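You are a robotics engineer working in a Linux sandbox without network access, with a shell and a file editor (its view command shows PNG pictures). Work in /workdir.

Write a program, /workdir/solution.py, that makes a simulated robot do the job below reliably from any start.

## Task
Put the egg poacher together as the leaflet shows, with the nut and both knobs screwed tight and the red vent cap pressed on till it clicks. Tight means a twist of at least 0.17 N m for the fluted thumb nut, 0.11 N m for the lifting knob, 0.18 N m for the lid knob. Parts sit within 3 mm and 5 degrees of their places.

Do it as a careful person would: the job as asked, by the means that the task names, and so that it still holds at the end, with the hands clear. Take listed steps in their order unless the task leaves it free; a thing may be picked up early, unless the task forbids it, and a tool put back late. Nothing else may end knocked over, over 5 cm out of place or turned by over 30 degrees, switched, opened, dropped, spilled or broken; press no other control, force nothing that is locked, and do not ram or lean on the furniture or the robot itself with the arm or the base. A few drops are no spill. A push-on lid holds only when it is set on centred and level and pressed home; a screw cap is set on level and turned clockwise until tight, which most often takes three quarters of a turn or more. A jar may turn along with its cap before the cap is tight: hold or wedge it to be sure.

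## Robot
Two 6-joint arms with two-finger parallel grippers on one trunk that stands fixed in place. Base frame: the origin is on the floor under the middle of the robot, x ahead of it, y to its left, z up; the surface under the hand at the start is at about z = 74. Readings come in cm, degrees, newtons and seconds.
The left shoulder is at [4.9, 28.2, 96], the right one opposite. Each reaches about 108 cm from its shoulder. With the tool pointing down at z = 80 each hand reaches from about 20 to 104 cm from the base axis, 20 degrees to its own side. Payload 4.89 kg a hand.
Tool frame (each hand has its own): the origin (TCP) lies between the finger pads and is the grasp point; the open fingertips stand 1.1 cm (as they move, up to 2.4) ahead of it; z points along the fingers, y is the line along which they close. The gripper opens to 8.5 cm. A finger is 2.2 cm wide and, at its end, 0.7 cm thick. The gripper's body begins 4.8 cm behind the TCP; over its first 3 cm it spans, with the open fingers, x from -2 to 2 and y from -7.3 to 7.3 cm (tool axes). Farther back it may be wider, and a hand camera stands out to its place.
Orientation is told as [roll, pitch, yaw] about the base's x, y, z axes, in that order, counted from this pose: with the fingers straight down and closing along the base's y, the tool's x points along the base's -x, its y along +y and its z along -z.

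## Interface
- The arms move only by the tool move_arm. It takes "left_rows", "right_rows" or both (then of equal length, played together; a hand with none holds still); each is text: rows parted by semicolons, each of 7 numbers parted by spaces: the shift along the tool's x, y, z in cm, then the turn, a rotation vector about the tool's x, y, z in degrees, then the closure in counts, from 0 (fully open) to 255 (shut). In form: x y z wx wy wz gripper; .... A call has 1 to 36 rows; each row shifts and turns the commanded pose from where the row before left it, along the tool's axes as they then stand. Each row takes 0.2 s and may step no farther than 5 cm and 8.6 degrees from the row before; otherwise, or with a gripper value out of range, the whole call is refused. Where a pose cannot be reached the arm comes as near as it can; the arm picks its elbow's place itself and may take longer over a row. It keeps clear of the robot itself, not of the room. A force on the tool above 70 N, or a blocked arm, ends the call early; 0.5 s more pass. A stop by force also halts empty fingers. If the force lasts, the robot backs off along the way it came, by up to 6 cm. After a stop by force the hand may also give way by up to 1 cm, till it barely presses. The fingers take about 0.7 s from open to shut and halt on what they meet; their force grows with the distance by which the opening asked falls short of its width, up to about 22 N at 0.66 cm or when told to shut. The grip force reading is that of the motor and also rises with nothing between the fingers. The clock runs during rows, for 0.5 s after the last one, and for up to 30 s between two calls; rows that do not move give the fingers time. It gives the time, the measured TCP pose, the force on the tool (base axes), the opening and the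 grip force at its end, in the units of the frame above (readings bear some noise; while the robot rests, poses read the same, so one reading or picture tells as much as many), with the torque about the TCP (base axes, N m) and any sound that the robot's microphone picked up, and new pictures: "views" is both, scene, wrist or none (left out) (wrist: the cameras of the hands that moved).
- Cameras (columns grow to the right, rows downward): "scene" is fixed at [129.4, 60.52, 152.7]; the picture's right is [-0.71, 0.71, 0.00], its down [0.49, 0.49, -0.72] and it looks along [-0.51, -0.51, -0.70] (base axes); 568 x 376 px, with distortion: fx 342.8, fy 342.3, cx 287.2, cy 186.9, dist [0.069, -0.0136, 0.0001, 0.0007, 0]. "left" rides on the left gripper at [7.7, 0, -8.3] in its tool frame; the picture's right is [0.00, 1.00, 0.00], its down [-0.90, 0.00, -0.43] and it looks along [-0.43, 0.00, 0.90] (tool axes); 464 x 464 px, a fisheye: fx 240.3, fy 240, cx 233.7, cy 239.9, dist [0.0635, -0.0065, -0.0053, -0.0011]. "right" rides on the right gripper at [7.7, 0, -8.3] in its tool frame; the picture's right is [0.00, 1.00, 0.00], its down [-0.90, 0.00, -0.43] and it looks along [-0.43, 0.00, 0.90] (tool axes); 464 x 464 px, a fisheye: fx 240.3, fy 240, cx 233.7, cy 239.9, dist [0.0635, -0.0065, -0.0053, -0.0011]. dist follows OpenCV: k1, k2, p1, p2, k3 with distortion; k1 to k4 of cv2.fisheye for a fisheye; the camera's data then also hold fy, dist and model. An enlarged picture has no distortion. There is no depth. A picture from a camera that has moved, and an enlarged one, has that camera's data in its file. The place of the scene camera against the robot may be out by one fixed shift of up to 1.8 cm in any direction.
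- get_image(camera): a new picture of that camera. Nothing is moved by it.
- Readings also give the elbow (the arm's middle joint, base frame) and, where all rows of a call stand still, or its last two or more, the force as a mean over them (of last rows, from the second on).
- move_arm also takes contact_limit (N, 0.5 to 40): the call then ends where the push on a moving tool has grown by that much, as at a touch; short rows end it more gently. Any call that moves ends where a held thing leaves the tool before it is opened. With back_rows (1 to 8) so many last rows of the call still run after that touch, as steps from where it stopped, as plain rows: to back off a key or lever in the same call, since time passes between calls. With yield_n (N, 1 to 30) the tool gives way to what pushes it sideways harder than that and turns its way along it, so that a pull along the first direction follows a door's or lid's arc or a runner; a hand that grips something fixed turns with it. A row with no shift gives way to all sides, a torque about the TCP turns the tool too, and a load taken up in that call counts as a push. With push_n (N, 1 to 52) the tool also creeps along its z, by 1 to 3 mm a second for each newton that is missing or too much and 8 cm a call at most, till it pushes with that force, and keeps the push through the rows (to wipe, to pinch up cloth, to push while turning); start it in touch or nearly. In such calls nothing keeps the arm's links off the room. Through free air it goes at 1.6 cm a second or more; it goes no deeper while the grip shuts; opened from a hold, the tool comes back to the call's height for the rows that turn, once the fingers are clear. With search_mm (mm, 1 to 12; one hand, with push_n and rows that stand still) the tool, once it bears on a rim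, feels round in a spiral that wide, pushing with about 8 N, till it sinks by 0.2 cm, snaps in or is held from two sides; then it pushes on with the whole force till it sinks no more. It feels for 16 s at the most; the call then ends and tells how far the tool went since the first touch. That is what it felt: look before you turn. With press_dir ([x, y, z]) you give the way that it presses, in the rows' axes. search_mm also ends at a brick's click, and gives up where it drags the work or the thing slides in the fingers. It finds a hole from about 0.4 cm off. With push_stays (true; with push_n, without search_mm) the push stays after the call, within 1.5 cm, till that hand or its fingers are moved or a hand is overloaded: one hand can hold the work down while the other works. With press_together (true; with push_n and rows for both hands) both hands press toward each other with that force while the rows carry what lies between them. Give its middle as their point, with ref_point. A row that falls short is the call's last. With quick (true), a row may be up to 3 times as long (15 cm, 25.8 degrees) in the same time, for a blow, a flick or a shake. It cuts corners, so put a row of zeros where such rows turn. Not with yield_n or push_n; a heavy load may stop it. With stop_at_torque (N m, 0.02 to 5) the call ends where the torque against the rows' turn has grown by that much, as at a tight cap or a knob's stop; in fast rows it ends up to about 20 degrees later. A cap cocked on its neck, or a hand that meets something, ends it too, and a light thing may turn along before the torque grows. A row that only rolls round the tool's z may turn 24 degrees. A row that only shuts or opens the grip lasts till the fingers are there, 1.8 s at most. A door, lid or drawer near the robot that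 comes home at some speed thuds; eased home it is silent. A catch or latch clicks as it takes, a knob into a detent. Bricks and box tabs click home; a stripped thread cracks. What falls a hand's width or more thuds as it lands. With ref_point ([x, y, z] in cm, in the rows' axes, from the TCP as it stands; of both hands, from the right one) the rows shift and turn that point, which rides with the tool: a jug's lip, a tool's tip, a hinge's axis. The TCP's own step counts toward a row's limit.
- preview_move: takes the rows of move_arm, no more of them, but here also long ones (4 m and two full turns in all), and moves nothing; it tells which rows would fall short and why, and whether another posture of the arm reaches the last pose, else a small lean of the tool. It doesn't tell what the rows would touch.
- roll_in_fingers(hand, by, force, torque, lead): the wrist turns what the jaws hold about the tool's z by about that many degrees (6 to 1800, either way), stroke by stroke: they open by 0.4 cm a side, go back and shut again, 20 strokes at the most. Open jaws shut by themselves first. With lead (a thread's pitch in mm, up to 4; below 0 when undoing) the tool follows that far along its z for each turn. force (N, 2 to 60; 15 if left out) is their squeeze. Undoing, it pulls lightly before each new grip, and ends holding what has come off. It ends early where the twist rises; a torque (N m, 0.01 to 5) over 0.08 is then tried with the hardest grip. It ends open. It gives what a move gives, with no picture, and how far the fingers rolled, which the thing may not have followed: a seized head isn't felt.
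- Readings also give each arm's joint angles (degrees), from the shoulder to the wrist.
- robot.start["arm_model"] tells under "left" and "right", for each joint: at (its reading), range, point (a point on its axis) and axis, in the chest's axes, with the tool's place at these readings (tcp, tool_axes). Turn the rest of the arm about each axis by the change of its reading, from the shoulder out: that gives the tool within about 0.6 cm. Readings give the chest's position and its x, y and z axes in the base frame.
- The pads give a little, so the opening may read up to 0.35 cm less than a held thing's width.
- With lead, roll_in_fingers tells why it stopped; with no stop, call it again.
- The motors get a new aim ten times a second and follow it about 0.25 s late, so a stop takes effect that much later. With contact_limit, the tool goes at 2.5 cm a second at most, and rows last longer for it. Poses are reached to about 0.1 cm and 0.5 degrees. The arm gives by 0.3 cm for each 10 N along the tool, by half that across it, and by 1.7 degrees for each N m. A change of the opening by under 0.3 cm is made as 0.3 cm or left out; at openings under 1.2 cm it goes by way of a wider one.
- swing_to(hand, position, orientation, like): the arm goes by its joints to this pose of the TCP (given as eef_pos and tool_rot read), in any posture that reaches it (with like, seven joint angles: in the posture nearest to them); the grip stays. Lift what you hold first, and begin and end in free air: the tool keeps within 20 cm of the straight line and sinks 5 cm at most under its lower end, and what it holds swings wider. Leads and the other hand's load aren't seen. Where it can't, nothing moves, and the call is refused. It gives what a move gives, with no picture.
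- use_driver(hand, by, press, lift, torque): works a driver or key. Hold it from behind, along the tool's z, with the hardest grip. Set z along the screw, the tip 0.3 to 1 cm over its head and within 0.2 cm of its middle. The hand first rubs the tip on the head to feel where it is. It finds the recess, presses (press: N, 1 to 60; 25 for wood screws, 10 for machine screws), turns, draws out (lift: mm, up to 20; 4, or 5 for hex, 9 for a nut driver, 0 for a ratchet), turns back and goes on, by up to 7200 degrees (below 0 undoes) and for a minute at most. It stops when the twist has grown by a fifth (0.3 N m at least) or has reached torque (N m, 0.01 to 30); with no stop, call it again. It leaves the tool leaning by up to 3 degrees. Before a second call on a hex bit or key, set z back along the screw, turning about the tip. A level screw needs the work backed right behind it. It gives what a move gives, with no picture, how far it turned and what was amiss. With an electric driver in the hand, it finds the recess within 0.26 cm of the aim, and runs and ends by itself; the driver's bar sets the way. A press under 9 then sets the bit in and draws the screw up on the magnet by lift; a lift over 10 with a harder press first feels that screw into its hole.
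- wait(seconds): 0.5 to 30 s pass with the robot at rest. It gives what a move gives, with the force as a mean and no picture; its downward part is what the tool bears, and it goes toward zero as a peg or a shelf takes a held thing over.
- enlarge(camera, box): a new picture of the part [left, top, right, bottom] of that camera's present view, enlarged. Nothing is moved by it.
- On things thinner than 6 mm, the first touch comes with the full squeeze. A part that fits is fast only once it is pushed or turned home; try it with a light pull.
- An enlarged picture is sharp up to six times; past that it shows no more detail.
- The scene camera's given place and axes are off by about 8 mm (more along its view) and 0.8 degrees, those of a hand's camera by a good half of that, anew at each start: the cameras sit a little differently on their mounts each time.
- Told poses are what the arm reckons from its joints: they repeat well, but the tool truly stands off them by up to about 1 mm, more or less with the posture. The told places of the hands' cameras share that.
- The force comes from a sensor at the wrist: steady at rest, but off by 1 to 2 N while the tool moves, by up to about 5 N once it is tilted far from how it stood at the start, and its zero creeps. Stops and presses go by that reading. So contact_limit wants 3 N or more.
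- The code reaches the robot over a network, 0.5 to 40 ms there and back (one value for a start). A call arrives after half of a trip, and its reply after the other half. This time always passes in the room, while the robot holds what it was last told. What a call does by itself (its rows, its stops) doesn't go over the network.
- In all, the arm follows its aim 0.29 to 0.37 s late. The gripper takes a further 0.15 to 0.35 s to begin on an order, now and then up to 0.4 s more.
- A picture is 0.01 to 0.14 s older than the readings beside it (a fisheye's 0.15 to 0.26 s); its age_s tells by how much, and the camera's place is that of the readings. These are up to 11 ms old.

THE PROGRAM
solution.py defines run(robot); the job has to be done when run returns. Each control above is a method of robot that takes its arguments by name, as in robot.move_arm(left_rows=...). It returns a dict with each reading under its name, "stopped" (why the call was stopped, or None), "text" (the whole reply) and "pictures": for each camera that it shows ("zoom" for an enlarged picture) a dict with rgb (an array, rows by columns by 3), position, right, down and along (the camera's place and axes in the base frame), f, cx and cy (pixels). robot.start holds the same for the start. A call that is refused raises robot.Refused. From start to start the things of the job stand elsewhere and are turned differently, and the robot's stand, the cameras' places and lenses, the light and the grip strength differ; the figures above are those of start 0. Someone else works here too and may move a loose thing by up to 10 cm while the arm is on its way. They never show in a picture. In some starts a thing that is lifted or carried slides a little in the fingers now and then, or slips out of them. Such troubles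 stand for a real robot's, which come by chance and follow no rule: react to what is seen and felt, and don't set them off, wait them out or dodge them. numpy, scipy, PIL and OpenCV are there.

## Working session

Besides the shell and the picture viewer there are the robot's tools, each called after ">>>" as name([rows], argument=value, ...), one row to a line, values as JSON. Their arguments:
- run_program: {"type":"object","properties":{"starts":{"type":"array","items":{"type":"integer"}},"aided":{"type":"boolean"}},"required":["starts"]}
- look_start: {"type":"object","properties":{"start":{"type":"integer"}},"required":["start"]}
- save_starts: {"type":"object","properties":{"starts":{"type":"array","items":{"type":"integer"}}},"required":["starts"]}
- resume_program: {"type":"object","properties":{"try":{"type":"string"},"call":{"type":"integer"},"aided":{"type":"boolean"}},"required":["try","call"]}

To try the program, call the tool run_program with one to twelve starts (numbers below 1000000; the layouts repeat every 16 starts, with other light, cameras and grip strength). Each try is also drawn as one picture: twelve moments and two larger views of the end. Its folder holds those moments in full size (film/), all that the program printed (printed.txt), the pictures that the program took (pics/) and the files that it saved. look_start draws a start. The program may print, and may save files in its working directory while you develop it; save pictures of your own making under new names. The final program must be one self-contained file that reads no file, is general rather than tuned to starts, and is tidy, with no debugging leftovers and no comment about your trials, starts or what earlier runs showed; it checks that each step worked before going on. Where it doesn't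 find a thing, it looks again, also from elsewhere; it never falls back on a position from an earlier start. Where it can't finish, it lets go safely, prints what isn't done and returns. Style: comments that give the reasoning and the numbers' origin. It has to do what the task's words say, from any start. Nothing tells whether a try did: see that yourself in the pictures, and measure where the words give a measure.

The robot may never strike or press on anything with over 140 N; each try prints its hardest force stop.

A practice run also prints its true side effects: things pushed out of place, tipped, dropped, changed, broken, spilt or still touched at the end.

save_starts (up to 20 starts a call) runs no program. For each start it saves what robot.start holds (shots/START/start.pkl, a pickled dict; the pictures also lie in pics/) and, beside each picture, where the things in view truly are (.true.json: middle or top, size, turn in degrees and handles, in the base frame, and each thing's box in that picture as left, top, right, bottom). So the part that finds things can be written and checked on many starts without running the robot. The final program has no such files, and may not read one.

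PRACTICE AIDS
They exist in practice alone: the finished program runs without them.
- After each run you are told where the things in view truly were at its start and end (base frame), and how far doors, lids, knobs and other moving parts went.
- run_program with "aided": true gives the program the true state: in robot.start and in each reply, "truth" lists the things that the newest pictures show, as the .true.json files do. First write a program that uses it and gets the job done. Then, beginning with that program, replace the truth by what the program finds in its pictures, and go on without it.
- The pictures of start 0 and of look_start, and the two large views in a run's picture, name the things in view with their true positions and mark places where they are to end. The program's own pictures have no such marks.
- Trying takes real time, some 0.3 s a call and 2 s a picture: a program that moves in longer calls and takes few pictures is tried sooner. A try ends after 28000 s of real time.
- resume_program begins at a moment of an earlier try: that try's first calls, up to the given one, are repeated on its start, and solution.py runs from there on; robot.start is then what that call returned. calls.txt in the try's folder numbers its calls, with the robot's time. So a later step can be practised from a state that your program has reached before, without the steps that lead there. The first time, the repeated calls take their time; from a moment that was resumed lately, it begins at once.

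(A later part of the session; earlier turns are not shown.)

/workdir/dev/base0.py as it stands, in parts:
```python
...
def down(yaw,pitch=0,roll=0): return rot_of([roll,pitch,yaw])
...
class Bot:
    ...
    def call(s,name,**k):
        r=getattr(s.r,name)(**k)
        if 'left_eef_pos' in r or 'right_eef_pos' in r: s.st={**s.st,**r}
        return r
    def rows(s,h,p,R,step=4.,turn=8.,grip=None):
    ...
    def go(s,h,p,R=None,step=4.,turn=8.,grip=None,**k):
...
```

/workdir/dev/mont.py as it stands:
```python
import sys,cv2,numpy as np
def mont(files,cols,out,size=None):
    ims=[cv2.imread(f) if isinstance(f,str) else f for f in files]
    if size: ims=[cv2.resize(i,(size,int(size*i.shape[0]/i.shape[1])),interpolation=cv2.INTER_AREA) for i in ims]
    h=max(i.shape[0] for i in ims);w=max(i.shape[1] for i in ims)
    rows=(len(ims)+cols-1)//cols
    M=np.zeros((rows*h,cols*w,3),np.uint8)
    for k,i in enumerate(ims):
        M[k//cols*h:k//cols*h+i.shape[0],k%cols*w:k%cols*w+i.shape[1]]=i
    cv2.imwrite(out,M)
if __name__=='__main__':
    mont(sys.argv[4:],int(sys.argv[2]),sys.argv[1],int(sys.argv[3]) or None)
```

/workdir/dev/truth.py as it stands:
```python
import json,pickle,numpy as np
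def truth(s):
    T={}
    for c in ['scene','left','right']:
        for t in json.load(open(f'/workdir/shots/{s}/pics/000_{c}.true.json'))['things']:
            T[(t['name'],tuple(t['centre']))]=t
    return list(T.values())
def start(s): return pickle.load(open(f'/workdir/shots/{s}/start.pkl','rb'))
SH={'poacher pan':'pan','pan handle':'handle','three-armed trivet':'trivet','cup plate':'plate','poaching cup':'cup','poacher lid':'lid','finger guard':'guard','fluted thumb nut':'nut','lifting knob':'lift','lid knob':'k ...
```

View /workdir/pics/m.png

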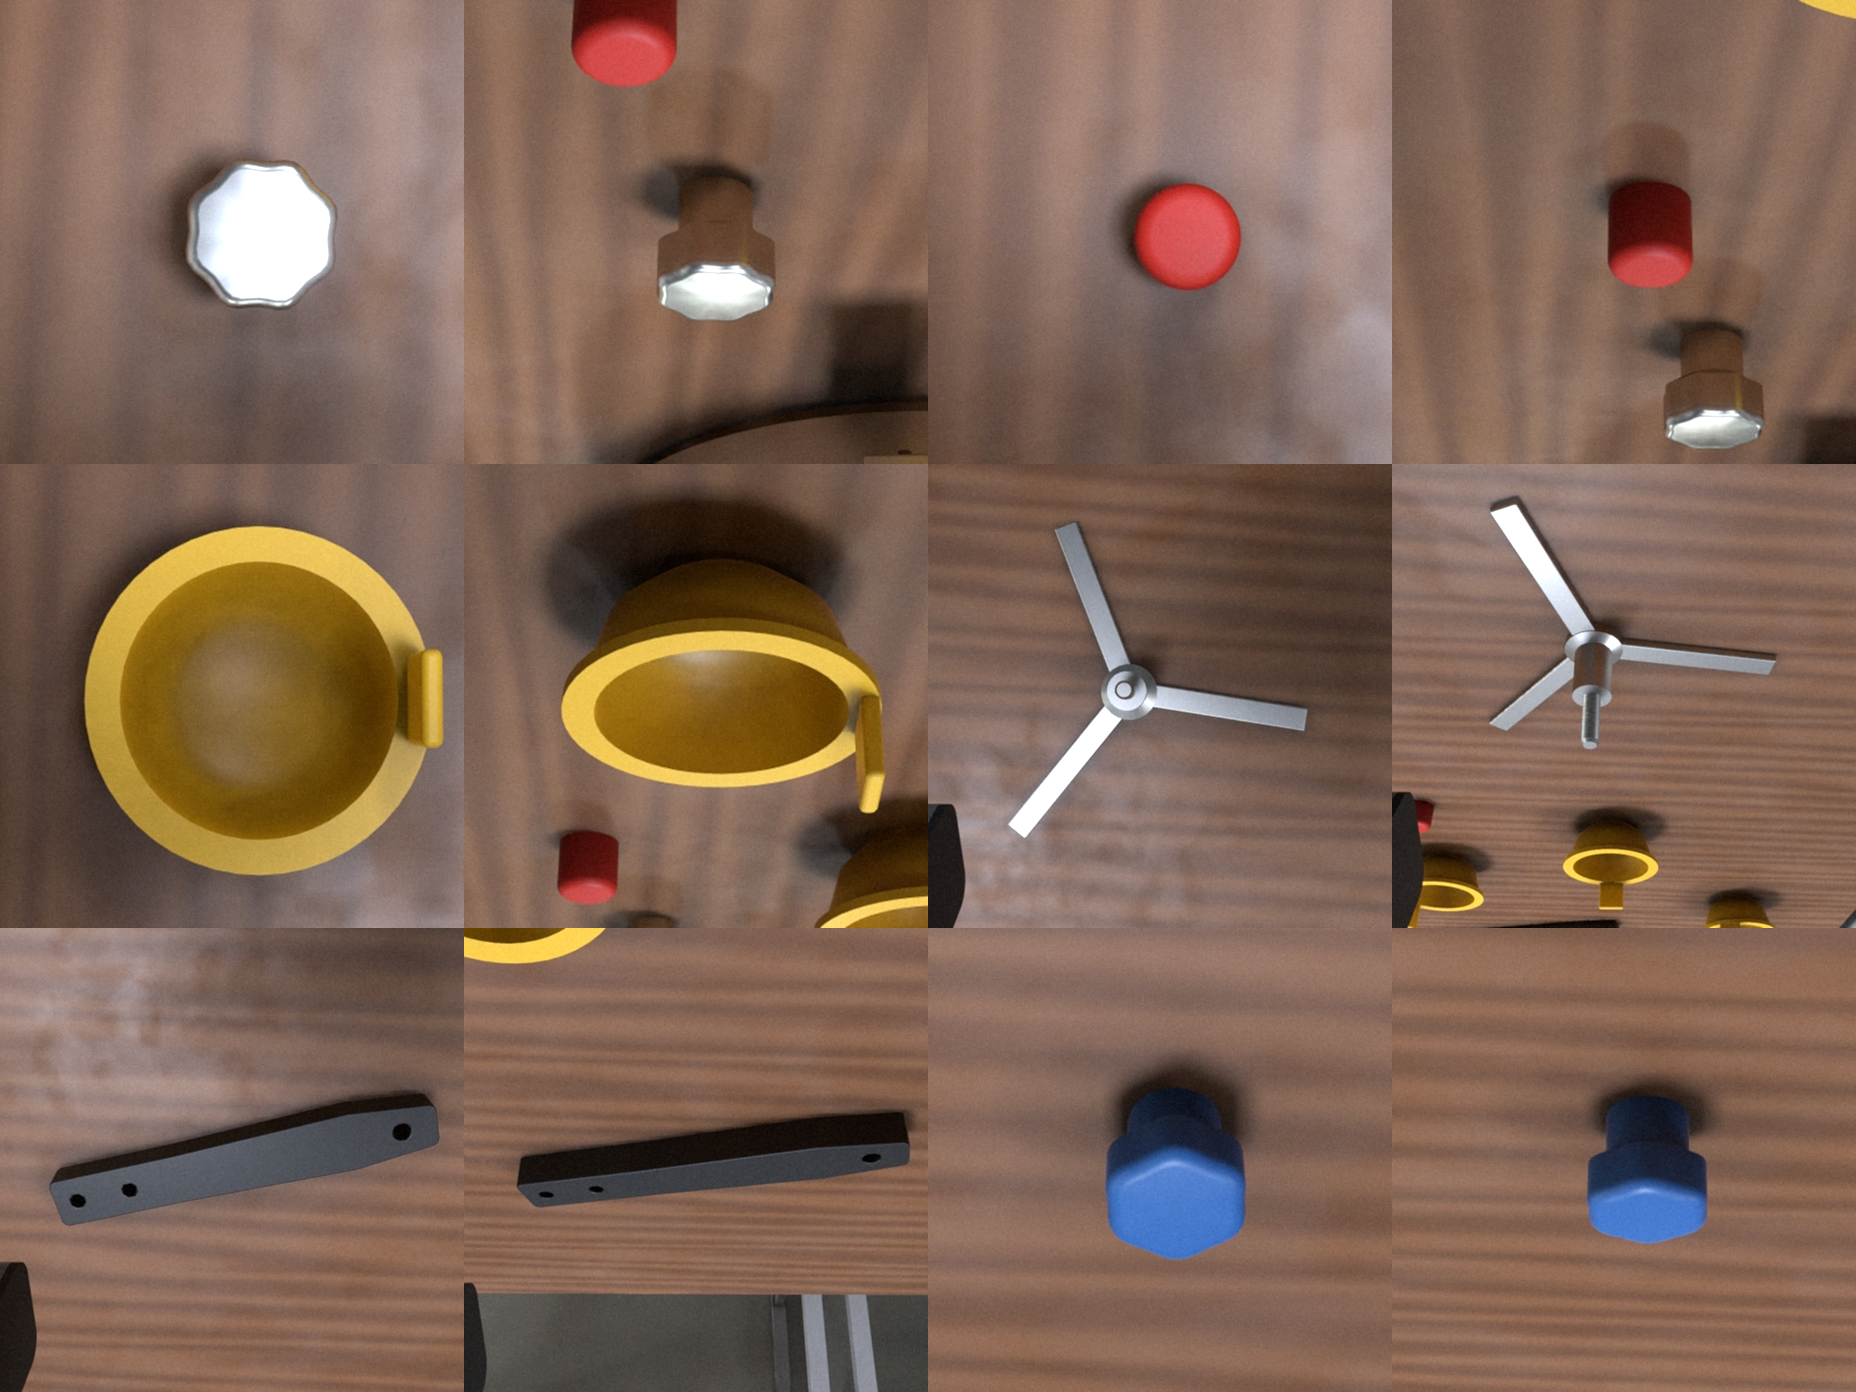

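View /workdir/pics/m2.png

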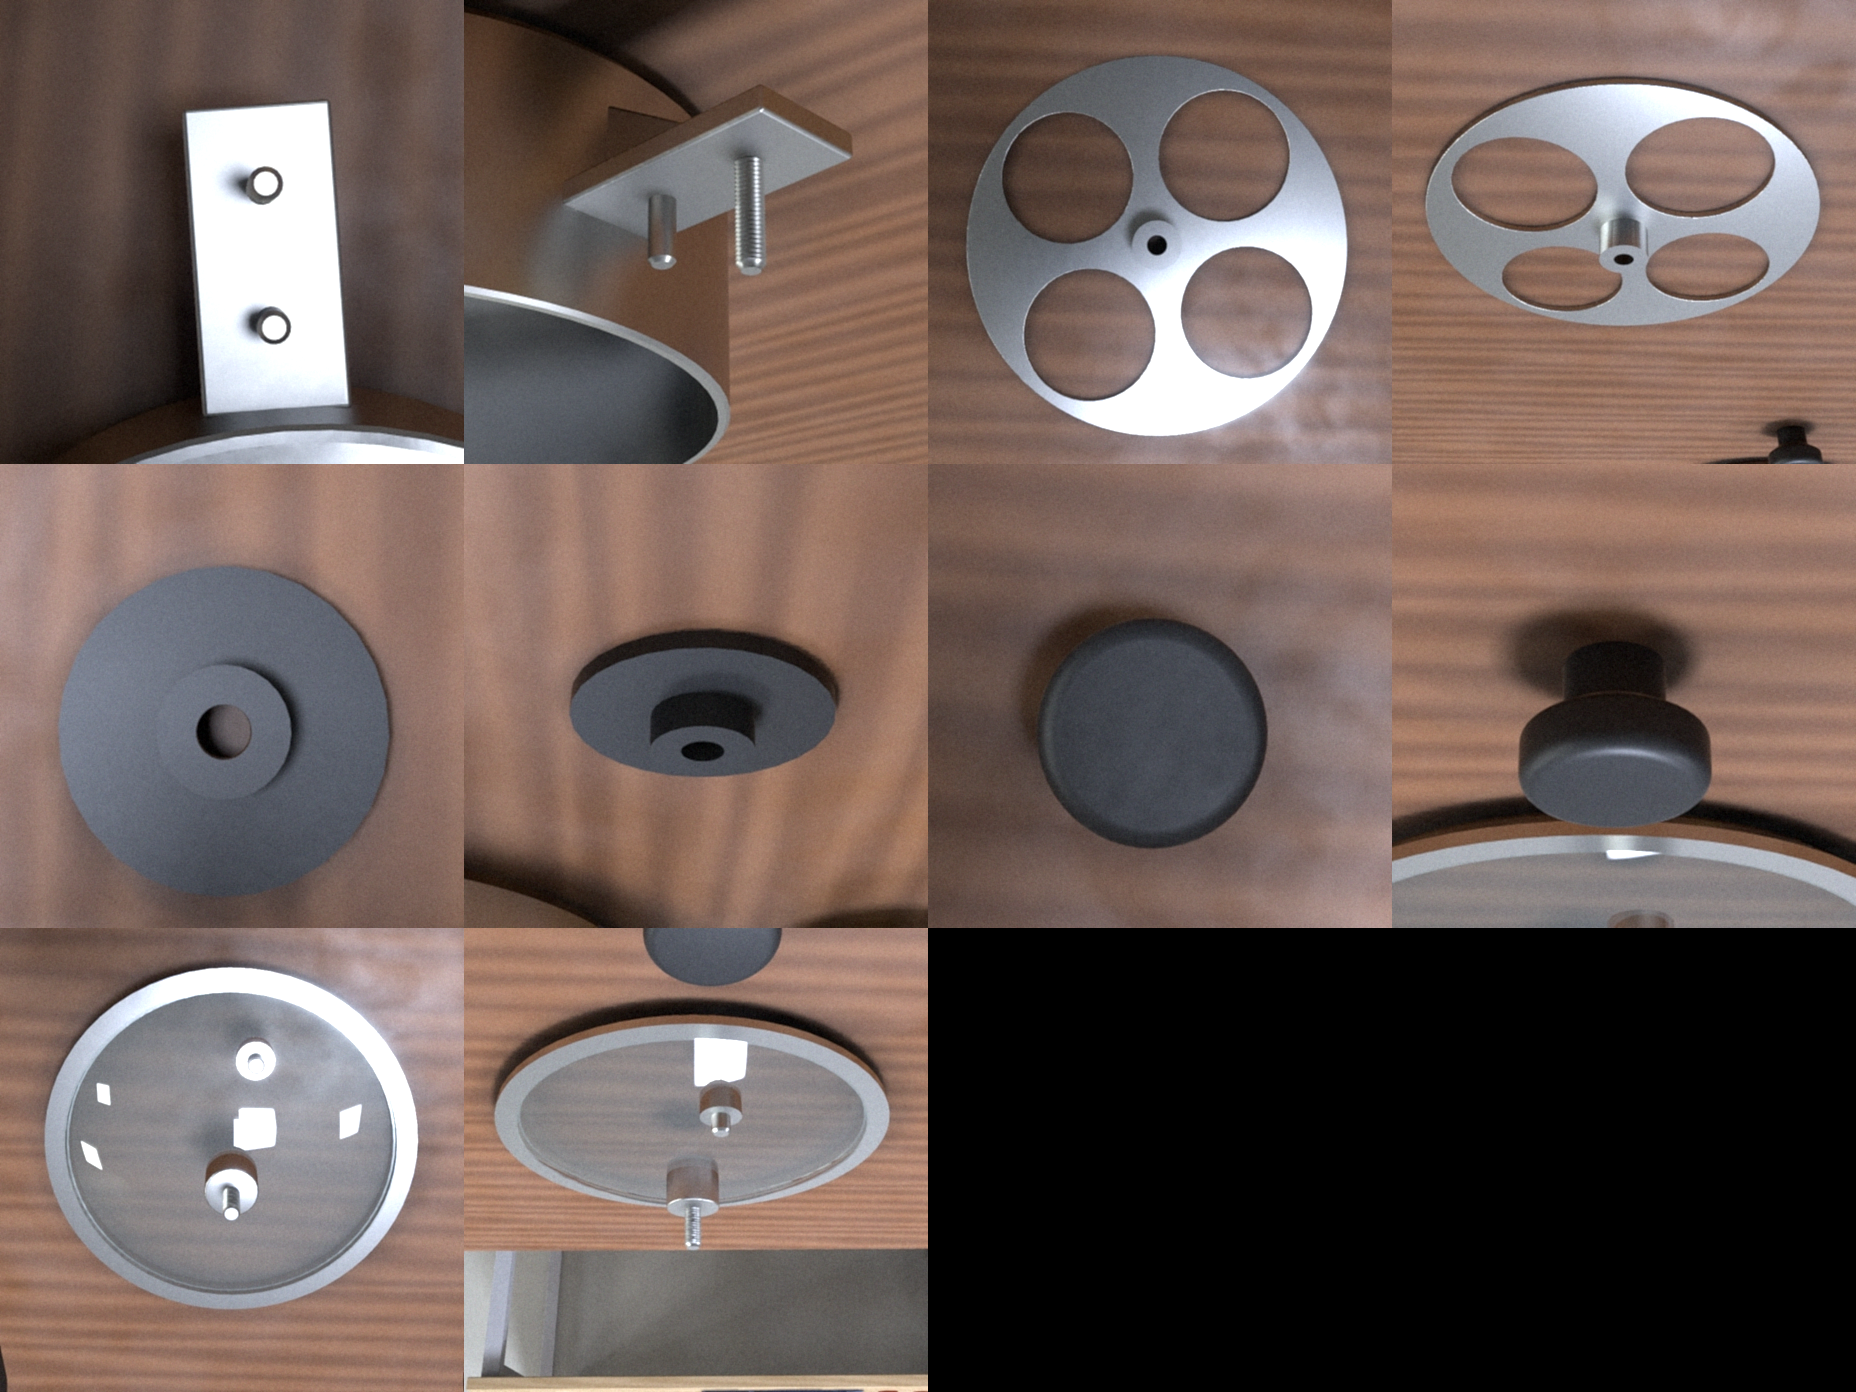

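```bash
cd /workdir; python3 - <<'E'
import sys,glob,cv2; sys.path.insert(0,'dev')
from mont import mont
from truth import *
ims=[start(s)['pictures']['scene']['rgb'][:,:,::-1] for s in range(16)]
mont(ims,4,'pics/m.png',480)
E
```

```text
(no output)
```

View /workdir/pics/m.png

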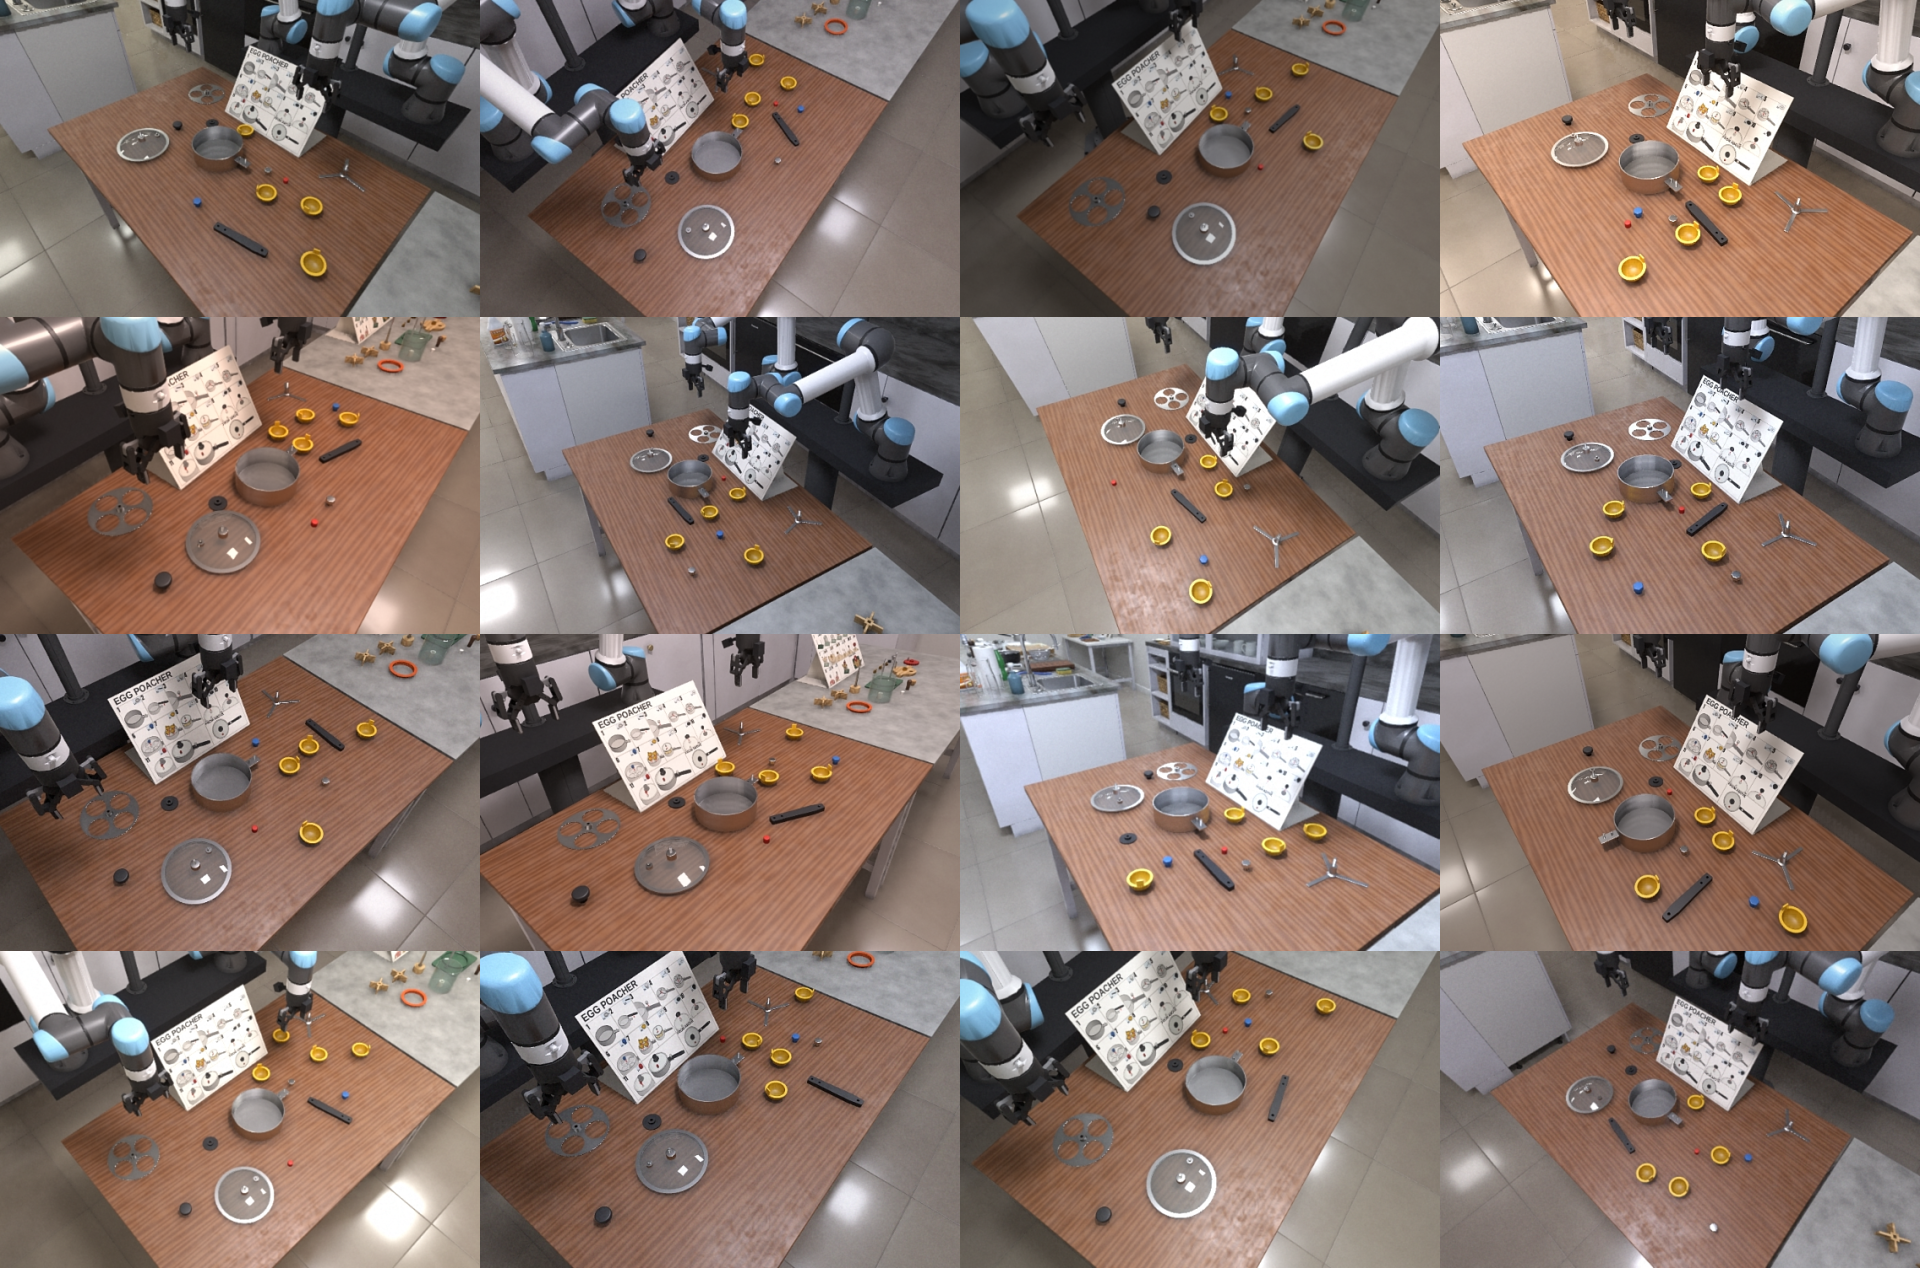

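```bash
cd /workdir; cat > dev/e4.py <<'E'
def run(robot):
    b=Bot(robot)
    def show(tag,h='left'): print(tag,b.st[h+'_eef_pos'],b.st[h+'_tool_rot'],b.st[h+'_opening'],b.st[h+'_grip_force'],b.st[h+'_contact_force'],b.st[h+'_wrist_torque'],b.st['t'])
    def raw(rows,h='left',**k): 
        r=b.call('move_arm',**{h+'_rows':rows},**k); show(rows[:40],h); return r
    b.go('left',[66,40,98],down(20))
    r=raw('0 0 0 0 0 0 0'); print(r['text'])
    for i in range(2): raw('0 0 0 0 0 0 0')
    b.call('wait',seconds=1);show('wait')
    for i in range(4): raw('0.03 0 0 0 0 0 0;0 0 0 0 0 0 0')
    for i in range(3): raw('0 0.1 0 0 0 0 0;0 0 0 0 0 0 0')
    for i in range(3): raw('0 0 0 0 0 0.3 0;0 0 0 0 0 0 0')
    for i in range(4):
        raw('3 0 0 0 0 5 0;0 0 0 0 0 0 0');raw('-3 0 0 0 0 -5 0;0 0 0 0 0 0 0')
    b.call('get_image',camera='left')
    for g in (40,80,120,160,190,220,240,255,190,120,0):
        raw(f'0 0 0 0 0 0 {g}',**({'views':'wrist'} if g in(80,190,255) else {}))
    print(b.r.preview_move(left_rows='-50 0 0 0 0 0 0')['text'])
    r=b.r.preview_move(left_rows='-5 0 0 0 0 0 0');print(r)
E
cat dev/base0.py dev/e4.py > solution.py
```

```text
(no output)
```

>>> run_program(starts=[0], aided=true)

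```text
start 0: the program ran to its end; ended at 41 s after 37 calls; force stops 0; side effects: none; picture: runs/006_start0/film.png
truly, at the start (base frame, cm): poacher pan middle [79.6, 0.1, 77.5], turned 95.0 degrees; pan handle middle [99.6, 29.5, 74.8], turned 104.0 degrees; three-armed trivet middle [54.4, 38.7, 76.9], turned -8.0 degrees; cup plate middle [54.9, -39.3, 74.9], turned -82.0 degrees; poaching cup middle [63.6, -4.1, 76.4], turned -2.0 degrees; poaching cup middle [82.0, 24.0, 76.4], turned -59.0 degrees; poaching cup middle [75.7, 37.6, 76.4], turned 1.0 degrees; poaching cup middle [91.2, 49.1, 76.4], turned -158.0 degrees; poacher lid middle [97.4, -27.1, 77.4], turned -101.0 degrees; finger guard middle [68.6, -19.4, 74.6], turned -118.0 degrees; fluted thumb nut middle [73.6, 17.3, 75.2], turned 156.0 degrees; lifting knob middle [100.4, 10.5, 75.2], turned -27.0 degrees; lid knob middle [81.4, -26.5, 75.5], turned -168.0 degrees; vent cap middle [71.9, 24.3, 74.8], turned 58.0 degrees; leaflet middle [49.1, -1.0, 87.3], turned 90.0 degrees
truly, at the end (base frame, cm): poacher pan middle [79.6, 0.1, 77.5], turned 95.0 degrees; pan handle middle [99.6, 29.5, 74.8], turned 104.0 degrees; three-armed trivet middle [54.4, 38.7, 76.9], turned -8.0 degrees; cup plate middle [54.9, -39.3, 74.9], turned -82.0 degrees; poaching cup middle [63.6, -4.1, 76.4], turned -2.0 degrees; poaching cup middle [82.0, 24.0, 76.4], turned -59.0 degrees; poaching cup middle [75.7, 37.6, 76.4], turned 1.0 degrees; poaching cup middle [91.2, 49.1, 76.4], turned -158.0 degrees; poacher lid middle [97.4, -27.1, 77.4], turned -101.0 degrees; finger guard middle [68.6, -19.4, 74.6], turned -118.0 degrees; fluted thumb nut middle [73.6, 17.3, 75.2],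 turned 156.0 degrees; lifting knob middle [100.4, 10.5, 75.2], turned -27.0 degrees; lid knob middle [81.4, -26.5, 75.5], turned -168.0 degrees; vent cap middle [71.9, 24.3, 74.8], turned 58.0 degrees; leaflet middle [49.1, -1.0, 87.3], turned 90.0 degrees
 0 0 0 0 120 [66.05, 39.27, 98.0] [-0.1, 0.1, 18.9] 4.48 0.2 [-0.2, 0.0, -0.1] [-0.01, -0.03, 0.0] 39.1
0 0 0 0 0 0 0 [66.05, 39.27, 98.0] [-0.1, 0.1, 18.9] 8.48 0.1 [-0.1, 0.2, 0.0] [-0.05, -0.01, -0.01] 40.5
left hand would fall short: row 1 (row 1: joint 3 at its end (1 is at the shoulder); short by 20.2 cm and 0.0 degrees; no clear posture reaches the last pose from here)
{'stopped': None, 'text': 'every row is in reach', 'every row is in reach': '', 'truth': [{'name': 'poacher pan', 'centre': [79.6, 0.1, 77.5], 'size': [24.8, 19.2, 7.0], 'yaw': 95.0, 'tilt': 0, 'foot_top_z': [74.0, 81.0]}, {'name': 'pan handle', 'centre': [99.6, 29.5, 74.8], 'size': [17.8, 2.8, 1.6], 'yaw': 104.0, 'tilt': 0, 'foot_top_z': [74.0, 75.6]}, {'name': 'three-armed trivet', 'centre': [54.4, 38.7, 76.9], 'size': [16.2, 14.0, 5.8], 'yaw': -8.0, 'tilt': 0, 'foot_top_z': [74.0, 79.8]}, {'name': 'cup plate', 'centre': [54.9, -39.3, 74.9], 'size': [17.7, 17.7, 1.8], 'yaw': -82.0, 'tilt': 0, 'foot_top_z': [74.0, 75.8]}, {'name': 'poaching cup', 'centre': [63.6, -4.1, 76.4], 'size': [6.8, 6.8, 4.8], 'yaw': -2.0, 'tilt': 0, 'foot_top_z': [74.0, 78.8]}, {'name': 'poaching cup', 'centre': [82.0, 24.0, 76.4], 'size': [6.8, 6.8, 4.8], 'yaw': -59.0, 'tilt': 0, 'foot_top_z': [74.0, 78.8]}, {'name': 'poaching cup', 'centre': [75.7, 37.6, 76.4], 'size': [6.8, 6.8, 4.8], 'yaw': 1.0, 'tilt': 0, 'foot_top_z': [74.0, 78.8]}, {'name': 'poaching cup', 'centre': [91.2, 49.1, 76.4], 'size': [6.8, 6.8, 4.8], 'yaw': -158.0, 'tilt': 0, 'foot_top_z': [74.0, 78.8]},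 {'name': 'poacher lid', 'centre': [97.4, -27.1, 77.4], 'size': [19.6, 19.6, 6.9], 'yaw': -101.0, 'tilt': 0, 'foot_top_z': [74.0, 80.9]}, {'name': 'finger guard', 'centre': [68.6, -19.4, 74.6], 'size': [5.6, 5.6, 1.2], 'yaw': -118.0, 'tilt': 0, 'foot_top_z': [74.0, 75.2]}, {'name': 'fluted thumb nut', 'centre': [73.6, 17.3, 75.2], 'size': [2.5, 2.5, 2.5], 'yaw': 156.0, 'tilt': 0, 'foot_top_z': [74.0, 76.5]}, {'name': 'lifting knob', 'centre': [100.4, 10.5, 75.2], 'size': [2.6, 2.6, 2.5], 'yaw': -27.0, 'tilt': 0, 'foot_top_z': [74.0, 76.5]}, {'name': 'lid knob', 'centre': [81.4, -26.5, 75.5], 'size': [4.0, 4.0, 3.0], 'yaw': -168.0, 'tilt': 0, 'foot_top_z': [74.0, 77.0]}, {'name': 'vent cap', 'centre': [71.9, 24.3, 74.8], 'size': [1.8, 1.8, 1.7], 'yaw': 58.0, 'tilt': 0, 'foot_top_z': [74.0, 75.7]}, {'name': 'leaflet', 'centre': [49.1, -1.0, 87.3], 'size': [42.0, 19.3, 26.5], 'yaw': 90.0, 'tilt': 0, 'foot_top_z': [74.0, 100.5]}], 'pictures': {}}
```

```bash
cd /workdir; cat runs/006_start0/printed.txt | cut -c1-400 | grep -v "^right_\|^chest" | head -40
```

```text
left go [66. 40. 98.] [ 0.  0. 20.] -> [66.01 40.05 97.96] [0.1, 0.1, 20.0] F [0.4, -0.4, 0.1] T [0.04, 0.05, 0.0] op 8.52 j [-11.0, 16.6, 0.0, 95.1, 111.7, 90.1, 9.0] None t 1.7
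0 0 0 0 0 0 0 [66.01, 40.02, 97.98] [0.2, 0.0, 20.0] 8.52 0.1 [-0.1, -0.3, 0.4] [0.03, -0.03, 0.02] 2.6
t: 2.6
left_eef_pos: [66.01, 40.02, 97.98]
left_tool_rot: [0.2, 0.0, 20.0]
left_contact_force: [-0.1, -0.3, 0.4]
left_mean force: [0.04, -0.28, 0.36]
left_wrist_torque: [0.03, -0.03, 0.02]
left_opening: 8.52
left_grip_force: 0.1
left_joint angles: [-10.9, 16.6, 0.0, 95.2, 111.8, 90.2, 9.1]
left_elbow: [18.09, 43.59, 136.7]
left joints allow a turn about the tool's z of: [180.0, -160.0]
0 0 0 0 0 0 0 [66.01, 40.02, 97.97] [0.2, 0.0, 20.0] 8.52 0.0 [0.1, -0.4, 0.4] [0.05, 0.01, 0.01] 3.5
0 0 0 0 0 0 0 [66.01, 40.02, 97.98] [0.2, 0.0, 20.0] 8.52 0.1 [0.1, -0.4, 0.3] [0.06, 0.01, 0.01] 4.4
wait [66.01, 40.02, 97.97] [0.2, 0.0, 20.0] 8.52 0.0 [0.1, -0.3, 0.4] [0.03, 0.0, 0.01] 5.9
0.03 0 0 0 0 0 0;0 0 0 0 0 0 0 [66.01, 40.02, 97.97] [0.2, 0.0, 20.0] 8.52 0.0 [-0.2, -0.3, 0.5] [0.03, -0.02, 0.02] 7.0
0.03 0 0 0 0 0 0;0 0 0 0 0 0 0 [65.92, 39.94, 97.98] [0.2, 0.0, 20.0] 8.52 0.0 [0.1, 0.2, 0.3] [-0.05, 0.01, 0.01] 8.1
0.03 0 0 0 0 0 0;0 0 0 0 0 0 0 [65.92, 39.94, 97.98] [0.2, 0.0, 20.0] 8.52 0.2 [0.1, 0.4, 0.1] [-0.07, 0.02, 0.01] 9.2
0.03 0 0 0 0 0 0;0 0 0 0 0 0 0 [65.92, 39.94, 97.98] [0.2, 0.0, 20.0] 8.52 0.0 [0.0, 0.2, 0.2] [-0.04, 0.0, 0.01] 10.2
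0 0.1 0 0 0 0 0;0 0 0 0 0 0 0 [65.86, 40.04, 98.0] [0.2, 0.0, 20.0] 8.52 0.1 [-0.2, 0.1, 0.1] [-0.03, -0.02, 0.01] 11.3
0 0.1 0 0 0 0 0;0 0 0 0 0 0 0 [65.86, 40.17, 97.96] [0.2, 0.0, 20.0] 8.52 0.0 [-0.5, 0.0, 0.2] [-0.01, -0.06, 0.03] 12.4
0 0.1 0 0 0 0 0;0 0 0 0 0 0 0 [65.77, 40.26, 97.99] [0.2, 0.0, 20.0] 8.52 0.0 [-0.2, -0.3, -0.1] [0.03, -0.02, -0.01] 13.5
0 0 0 0 0 0.3 0;0 0 0 0 0 0 0 [65.77, 40.26, 97.99] [0.2, 0.0, 20.0] 8.52 0.0 [-0.4, -0.5, -0.1] [0.05, -0.05, -0.01] 14.6
0 0 0 0 0 0.3 0;0 0 0 0 0 0 0 [65.77, 40.26, 97.99] [0.2, 0.0, 19.5] 8.52 0.1 [0.0, 0.0, 0.0] [-0.01, 0.01, 0.0] 15.7
0 0 0 0 0 0.3 0;0 0 0 0 0 0 0 [65.77, 40.26, 97.99] [0.2, 0.0, 19.0] 8.52 0.0 [-0.1, -0.1, 0.1] [0.01, 0.0, 0.01] 16.8
3 0 0 0 0 5 0;0 0 0 0 0 0 0 [62.97, 39.24, 97.98] [0.2, 0.0, 14.3] 8.52 0.0 [0.0, -0.2, -0.1] [0.0, 0.01, 0.01] 17.9
-3 0 0 0 0 -5 0;0 0 0 0 0 0 0 [65.87, 39.99, 98.0] [0.2, 0.0, 19.1] 8.52 0.2 [-0.4, 0.3, -0.1] [-0.07, -0.06, 0.01] 19.0
3 0 0 0 0 5 0;0 0 0 0 0 0 0 [63.04, 39.01, 97.98] [-0.1, 0.1, 14.1] 8.52 0.1 [0.0, 0.0, -0.3] [-0.02, 0.01, -0.01] 20.1
-3 0 0 0 0 -5 0;0 0 0 0 0 0 0 [65.91, 39.7, 97.96] [-0.1, 0.2, 19.0] 8.52 0.0 [-0.2, 0.0, -0.2] [-0.02, -0.01, 0.0] 21.1
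3 0 0 0 0 5 0;0 0 0 0 0 0 0 [63.12, 38.82, 97.96] [-0.1, 0.1, 14.1] 8.52 0.1 [0.3, 0.2, 0.0] [-0.05, 0.03, 0.0] 22.2
-3 0 0 0 0 -5 0;0 0 0 0 0 0 0 [65.97, 39.49, 98.02] [-0.1, 0.1, 18.8] 8.52 0.1 [-0.6, 0.4, 0.0] [-0.09, -0.09, 0.01] 23.3
3 0 0 0 0 5 0;0 0 0 0 0 0 0 [63.18, 38.55, 97.97] [-0.1, 0.1, 14.3] 8.52 0.0 [0.4, 0.4, -0.3] [-0.04, 0.08, -0.02] 24.4
-3 0 0 0 0 -5 0;0 0 0 0 0 0 0 [66.04, 39.27, 98.01] [-0.1, 0.1, 18.9] 8.52 0.1 [-0.4, 0.0, -0.2] [-0.02, -0.05, -0.01] 25.5
0 0 0 0 0 0 40 [66.05, 39.27, 98.0] [-0.1, 0.1, 18.9] 7.24 0.0 [-0.4, -0.1, 0.0] [0.0, -0.05, -0.02] 26.8
0 0 0 0 0 0 80 [66.05, 39.27, 98.0] [-0.1, 0.1, 18.9] 5.84 0.1 [-0.5, 0.2, -0.1] [-0.03, -0.06, -0.01] 28.1
0 0 0 0 0 0 120 [66.05, 39.27, 98.0] [-0.1, 0.1, 18.9] 4.52 0.0 [-0.3, 0.1, 0.0] [-0.01, -0.04, -0.01] 29.6
0 0 0 0 0 0 160 [66.05, 39.27, 98.0] [-0.1, 0.1, 18.9] 3.24 0.0 [-0.4, 0.0, -0.2] [0.0, -0.06, -0.01] 31.1
0 0 0 0 0 0 190 [66.05, 39.27, 98.0] [-0.1, 0.1, 18.9] 2.12 0.1 [-0.4, 0.2, 0.0] [-0.03, -0.06, -0.01] 32.4
0 0 0 0 0 0 220 [66.05, 39.27, 98.0] [-0.1, 0.1, 18.9] 1.12 0.0 [-0.2, 0.0, -0.2] [-0.01, -0.03, 0.0] 33.7
```

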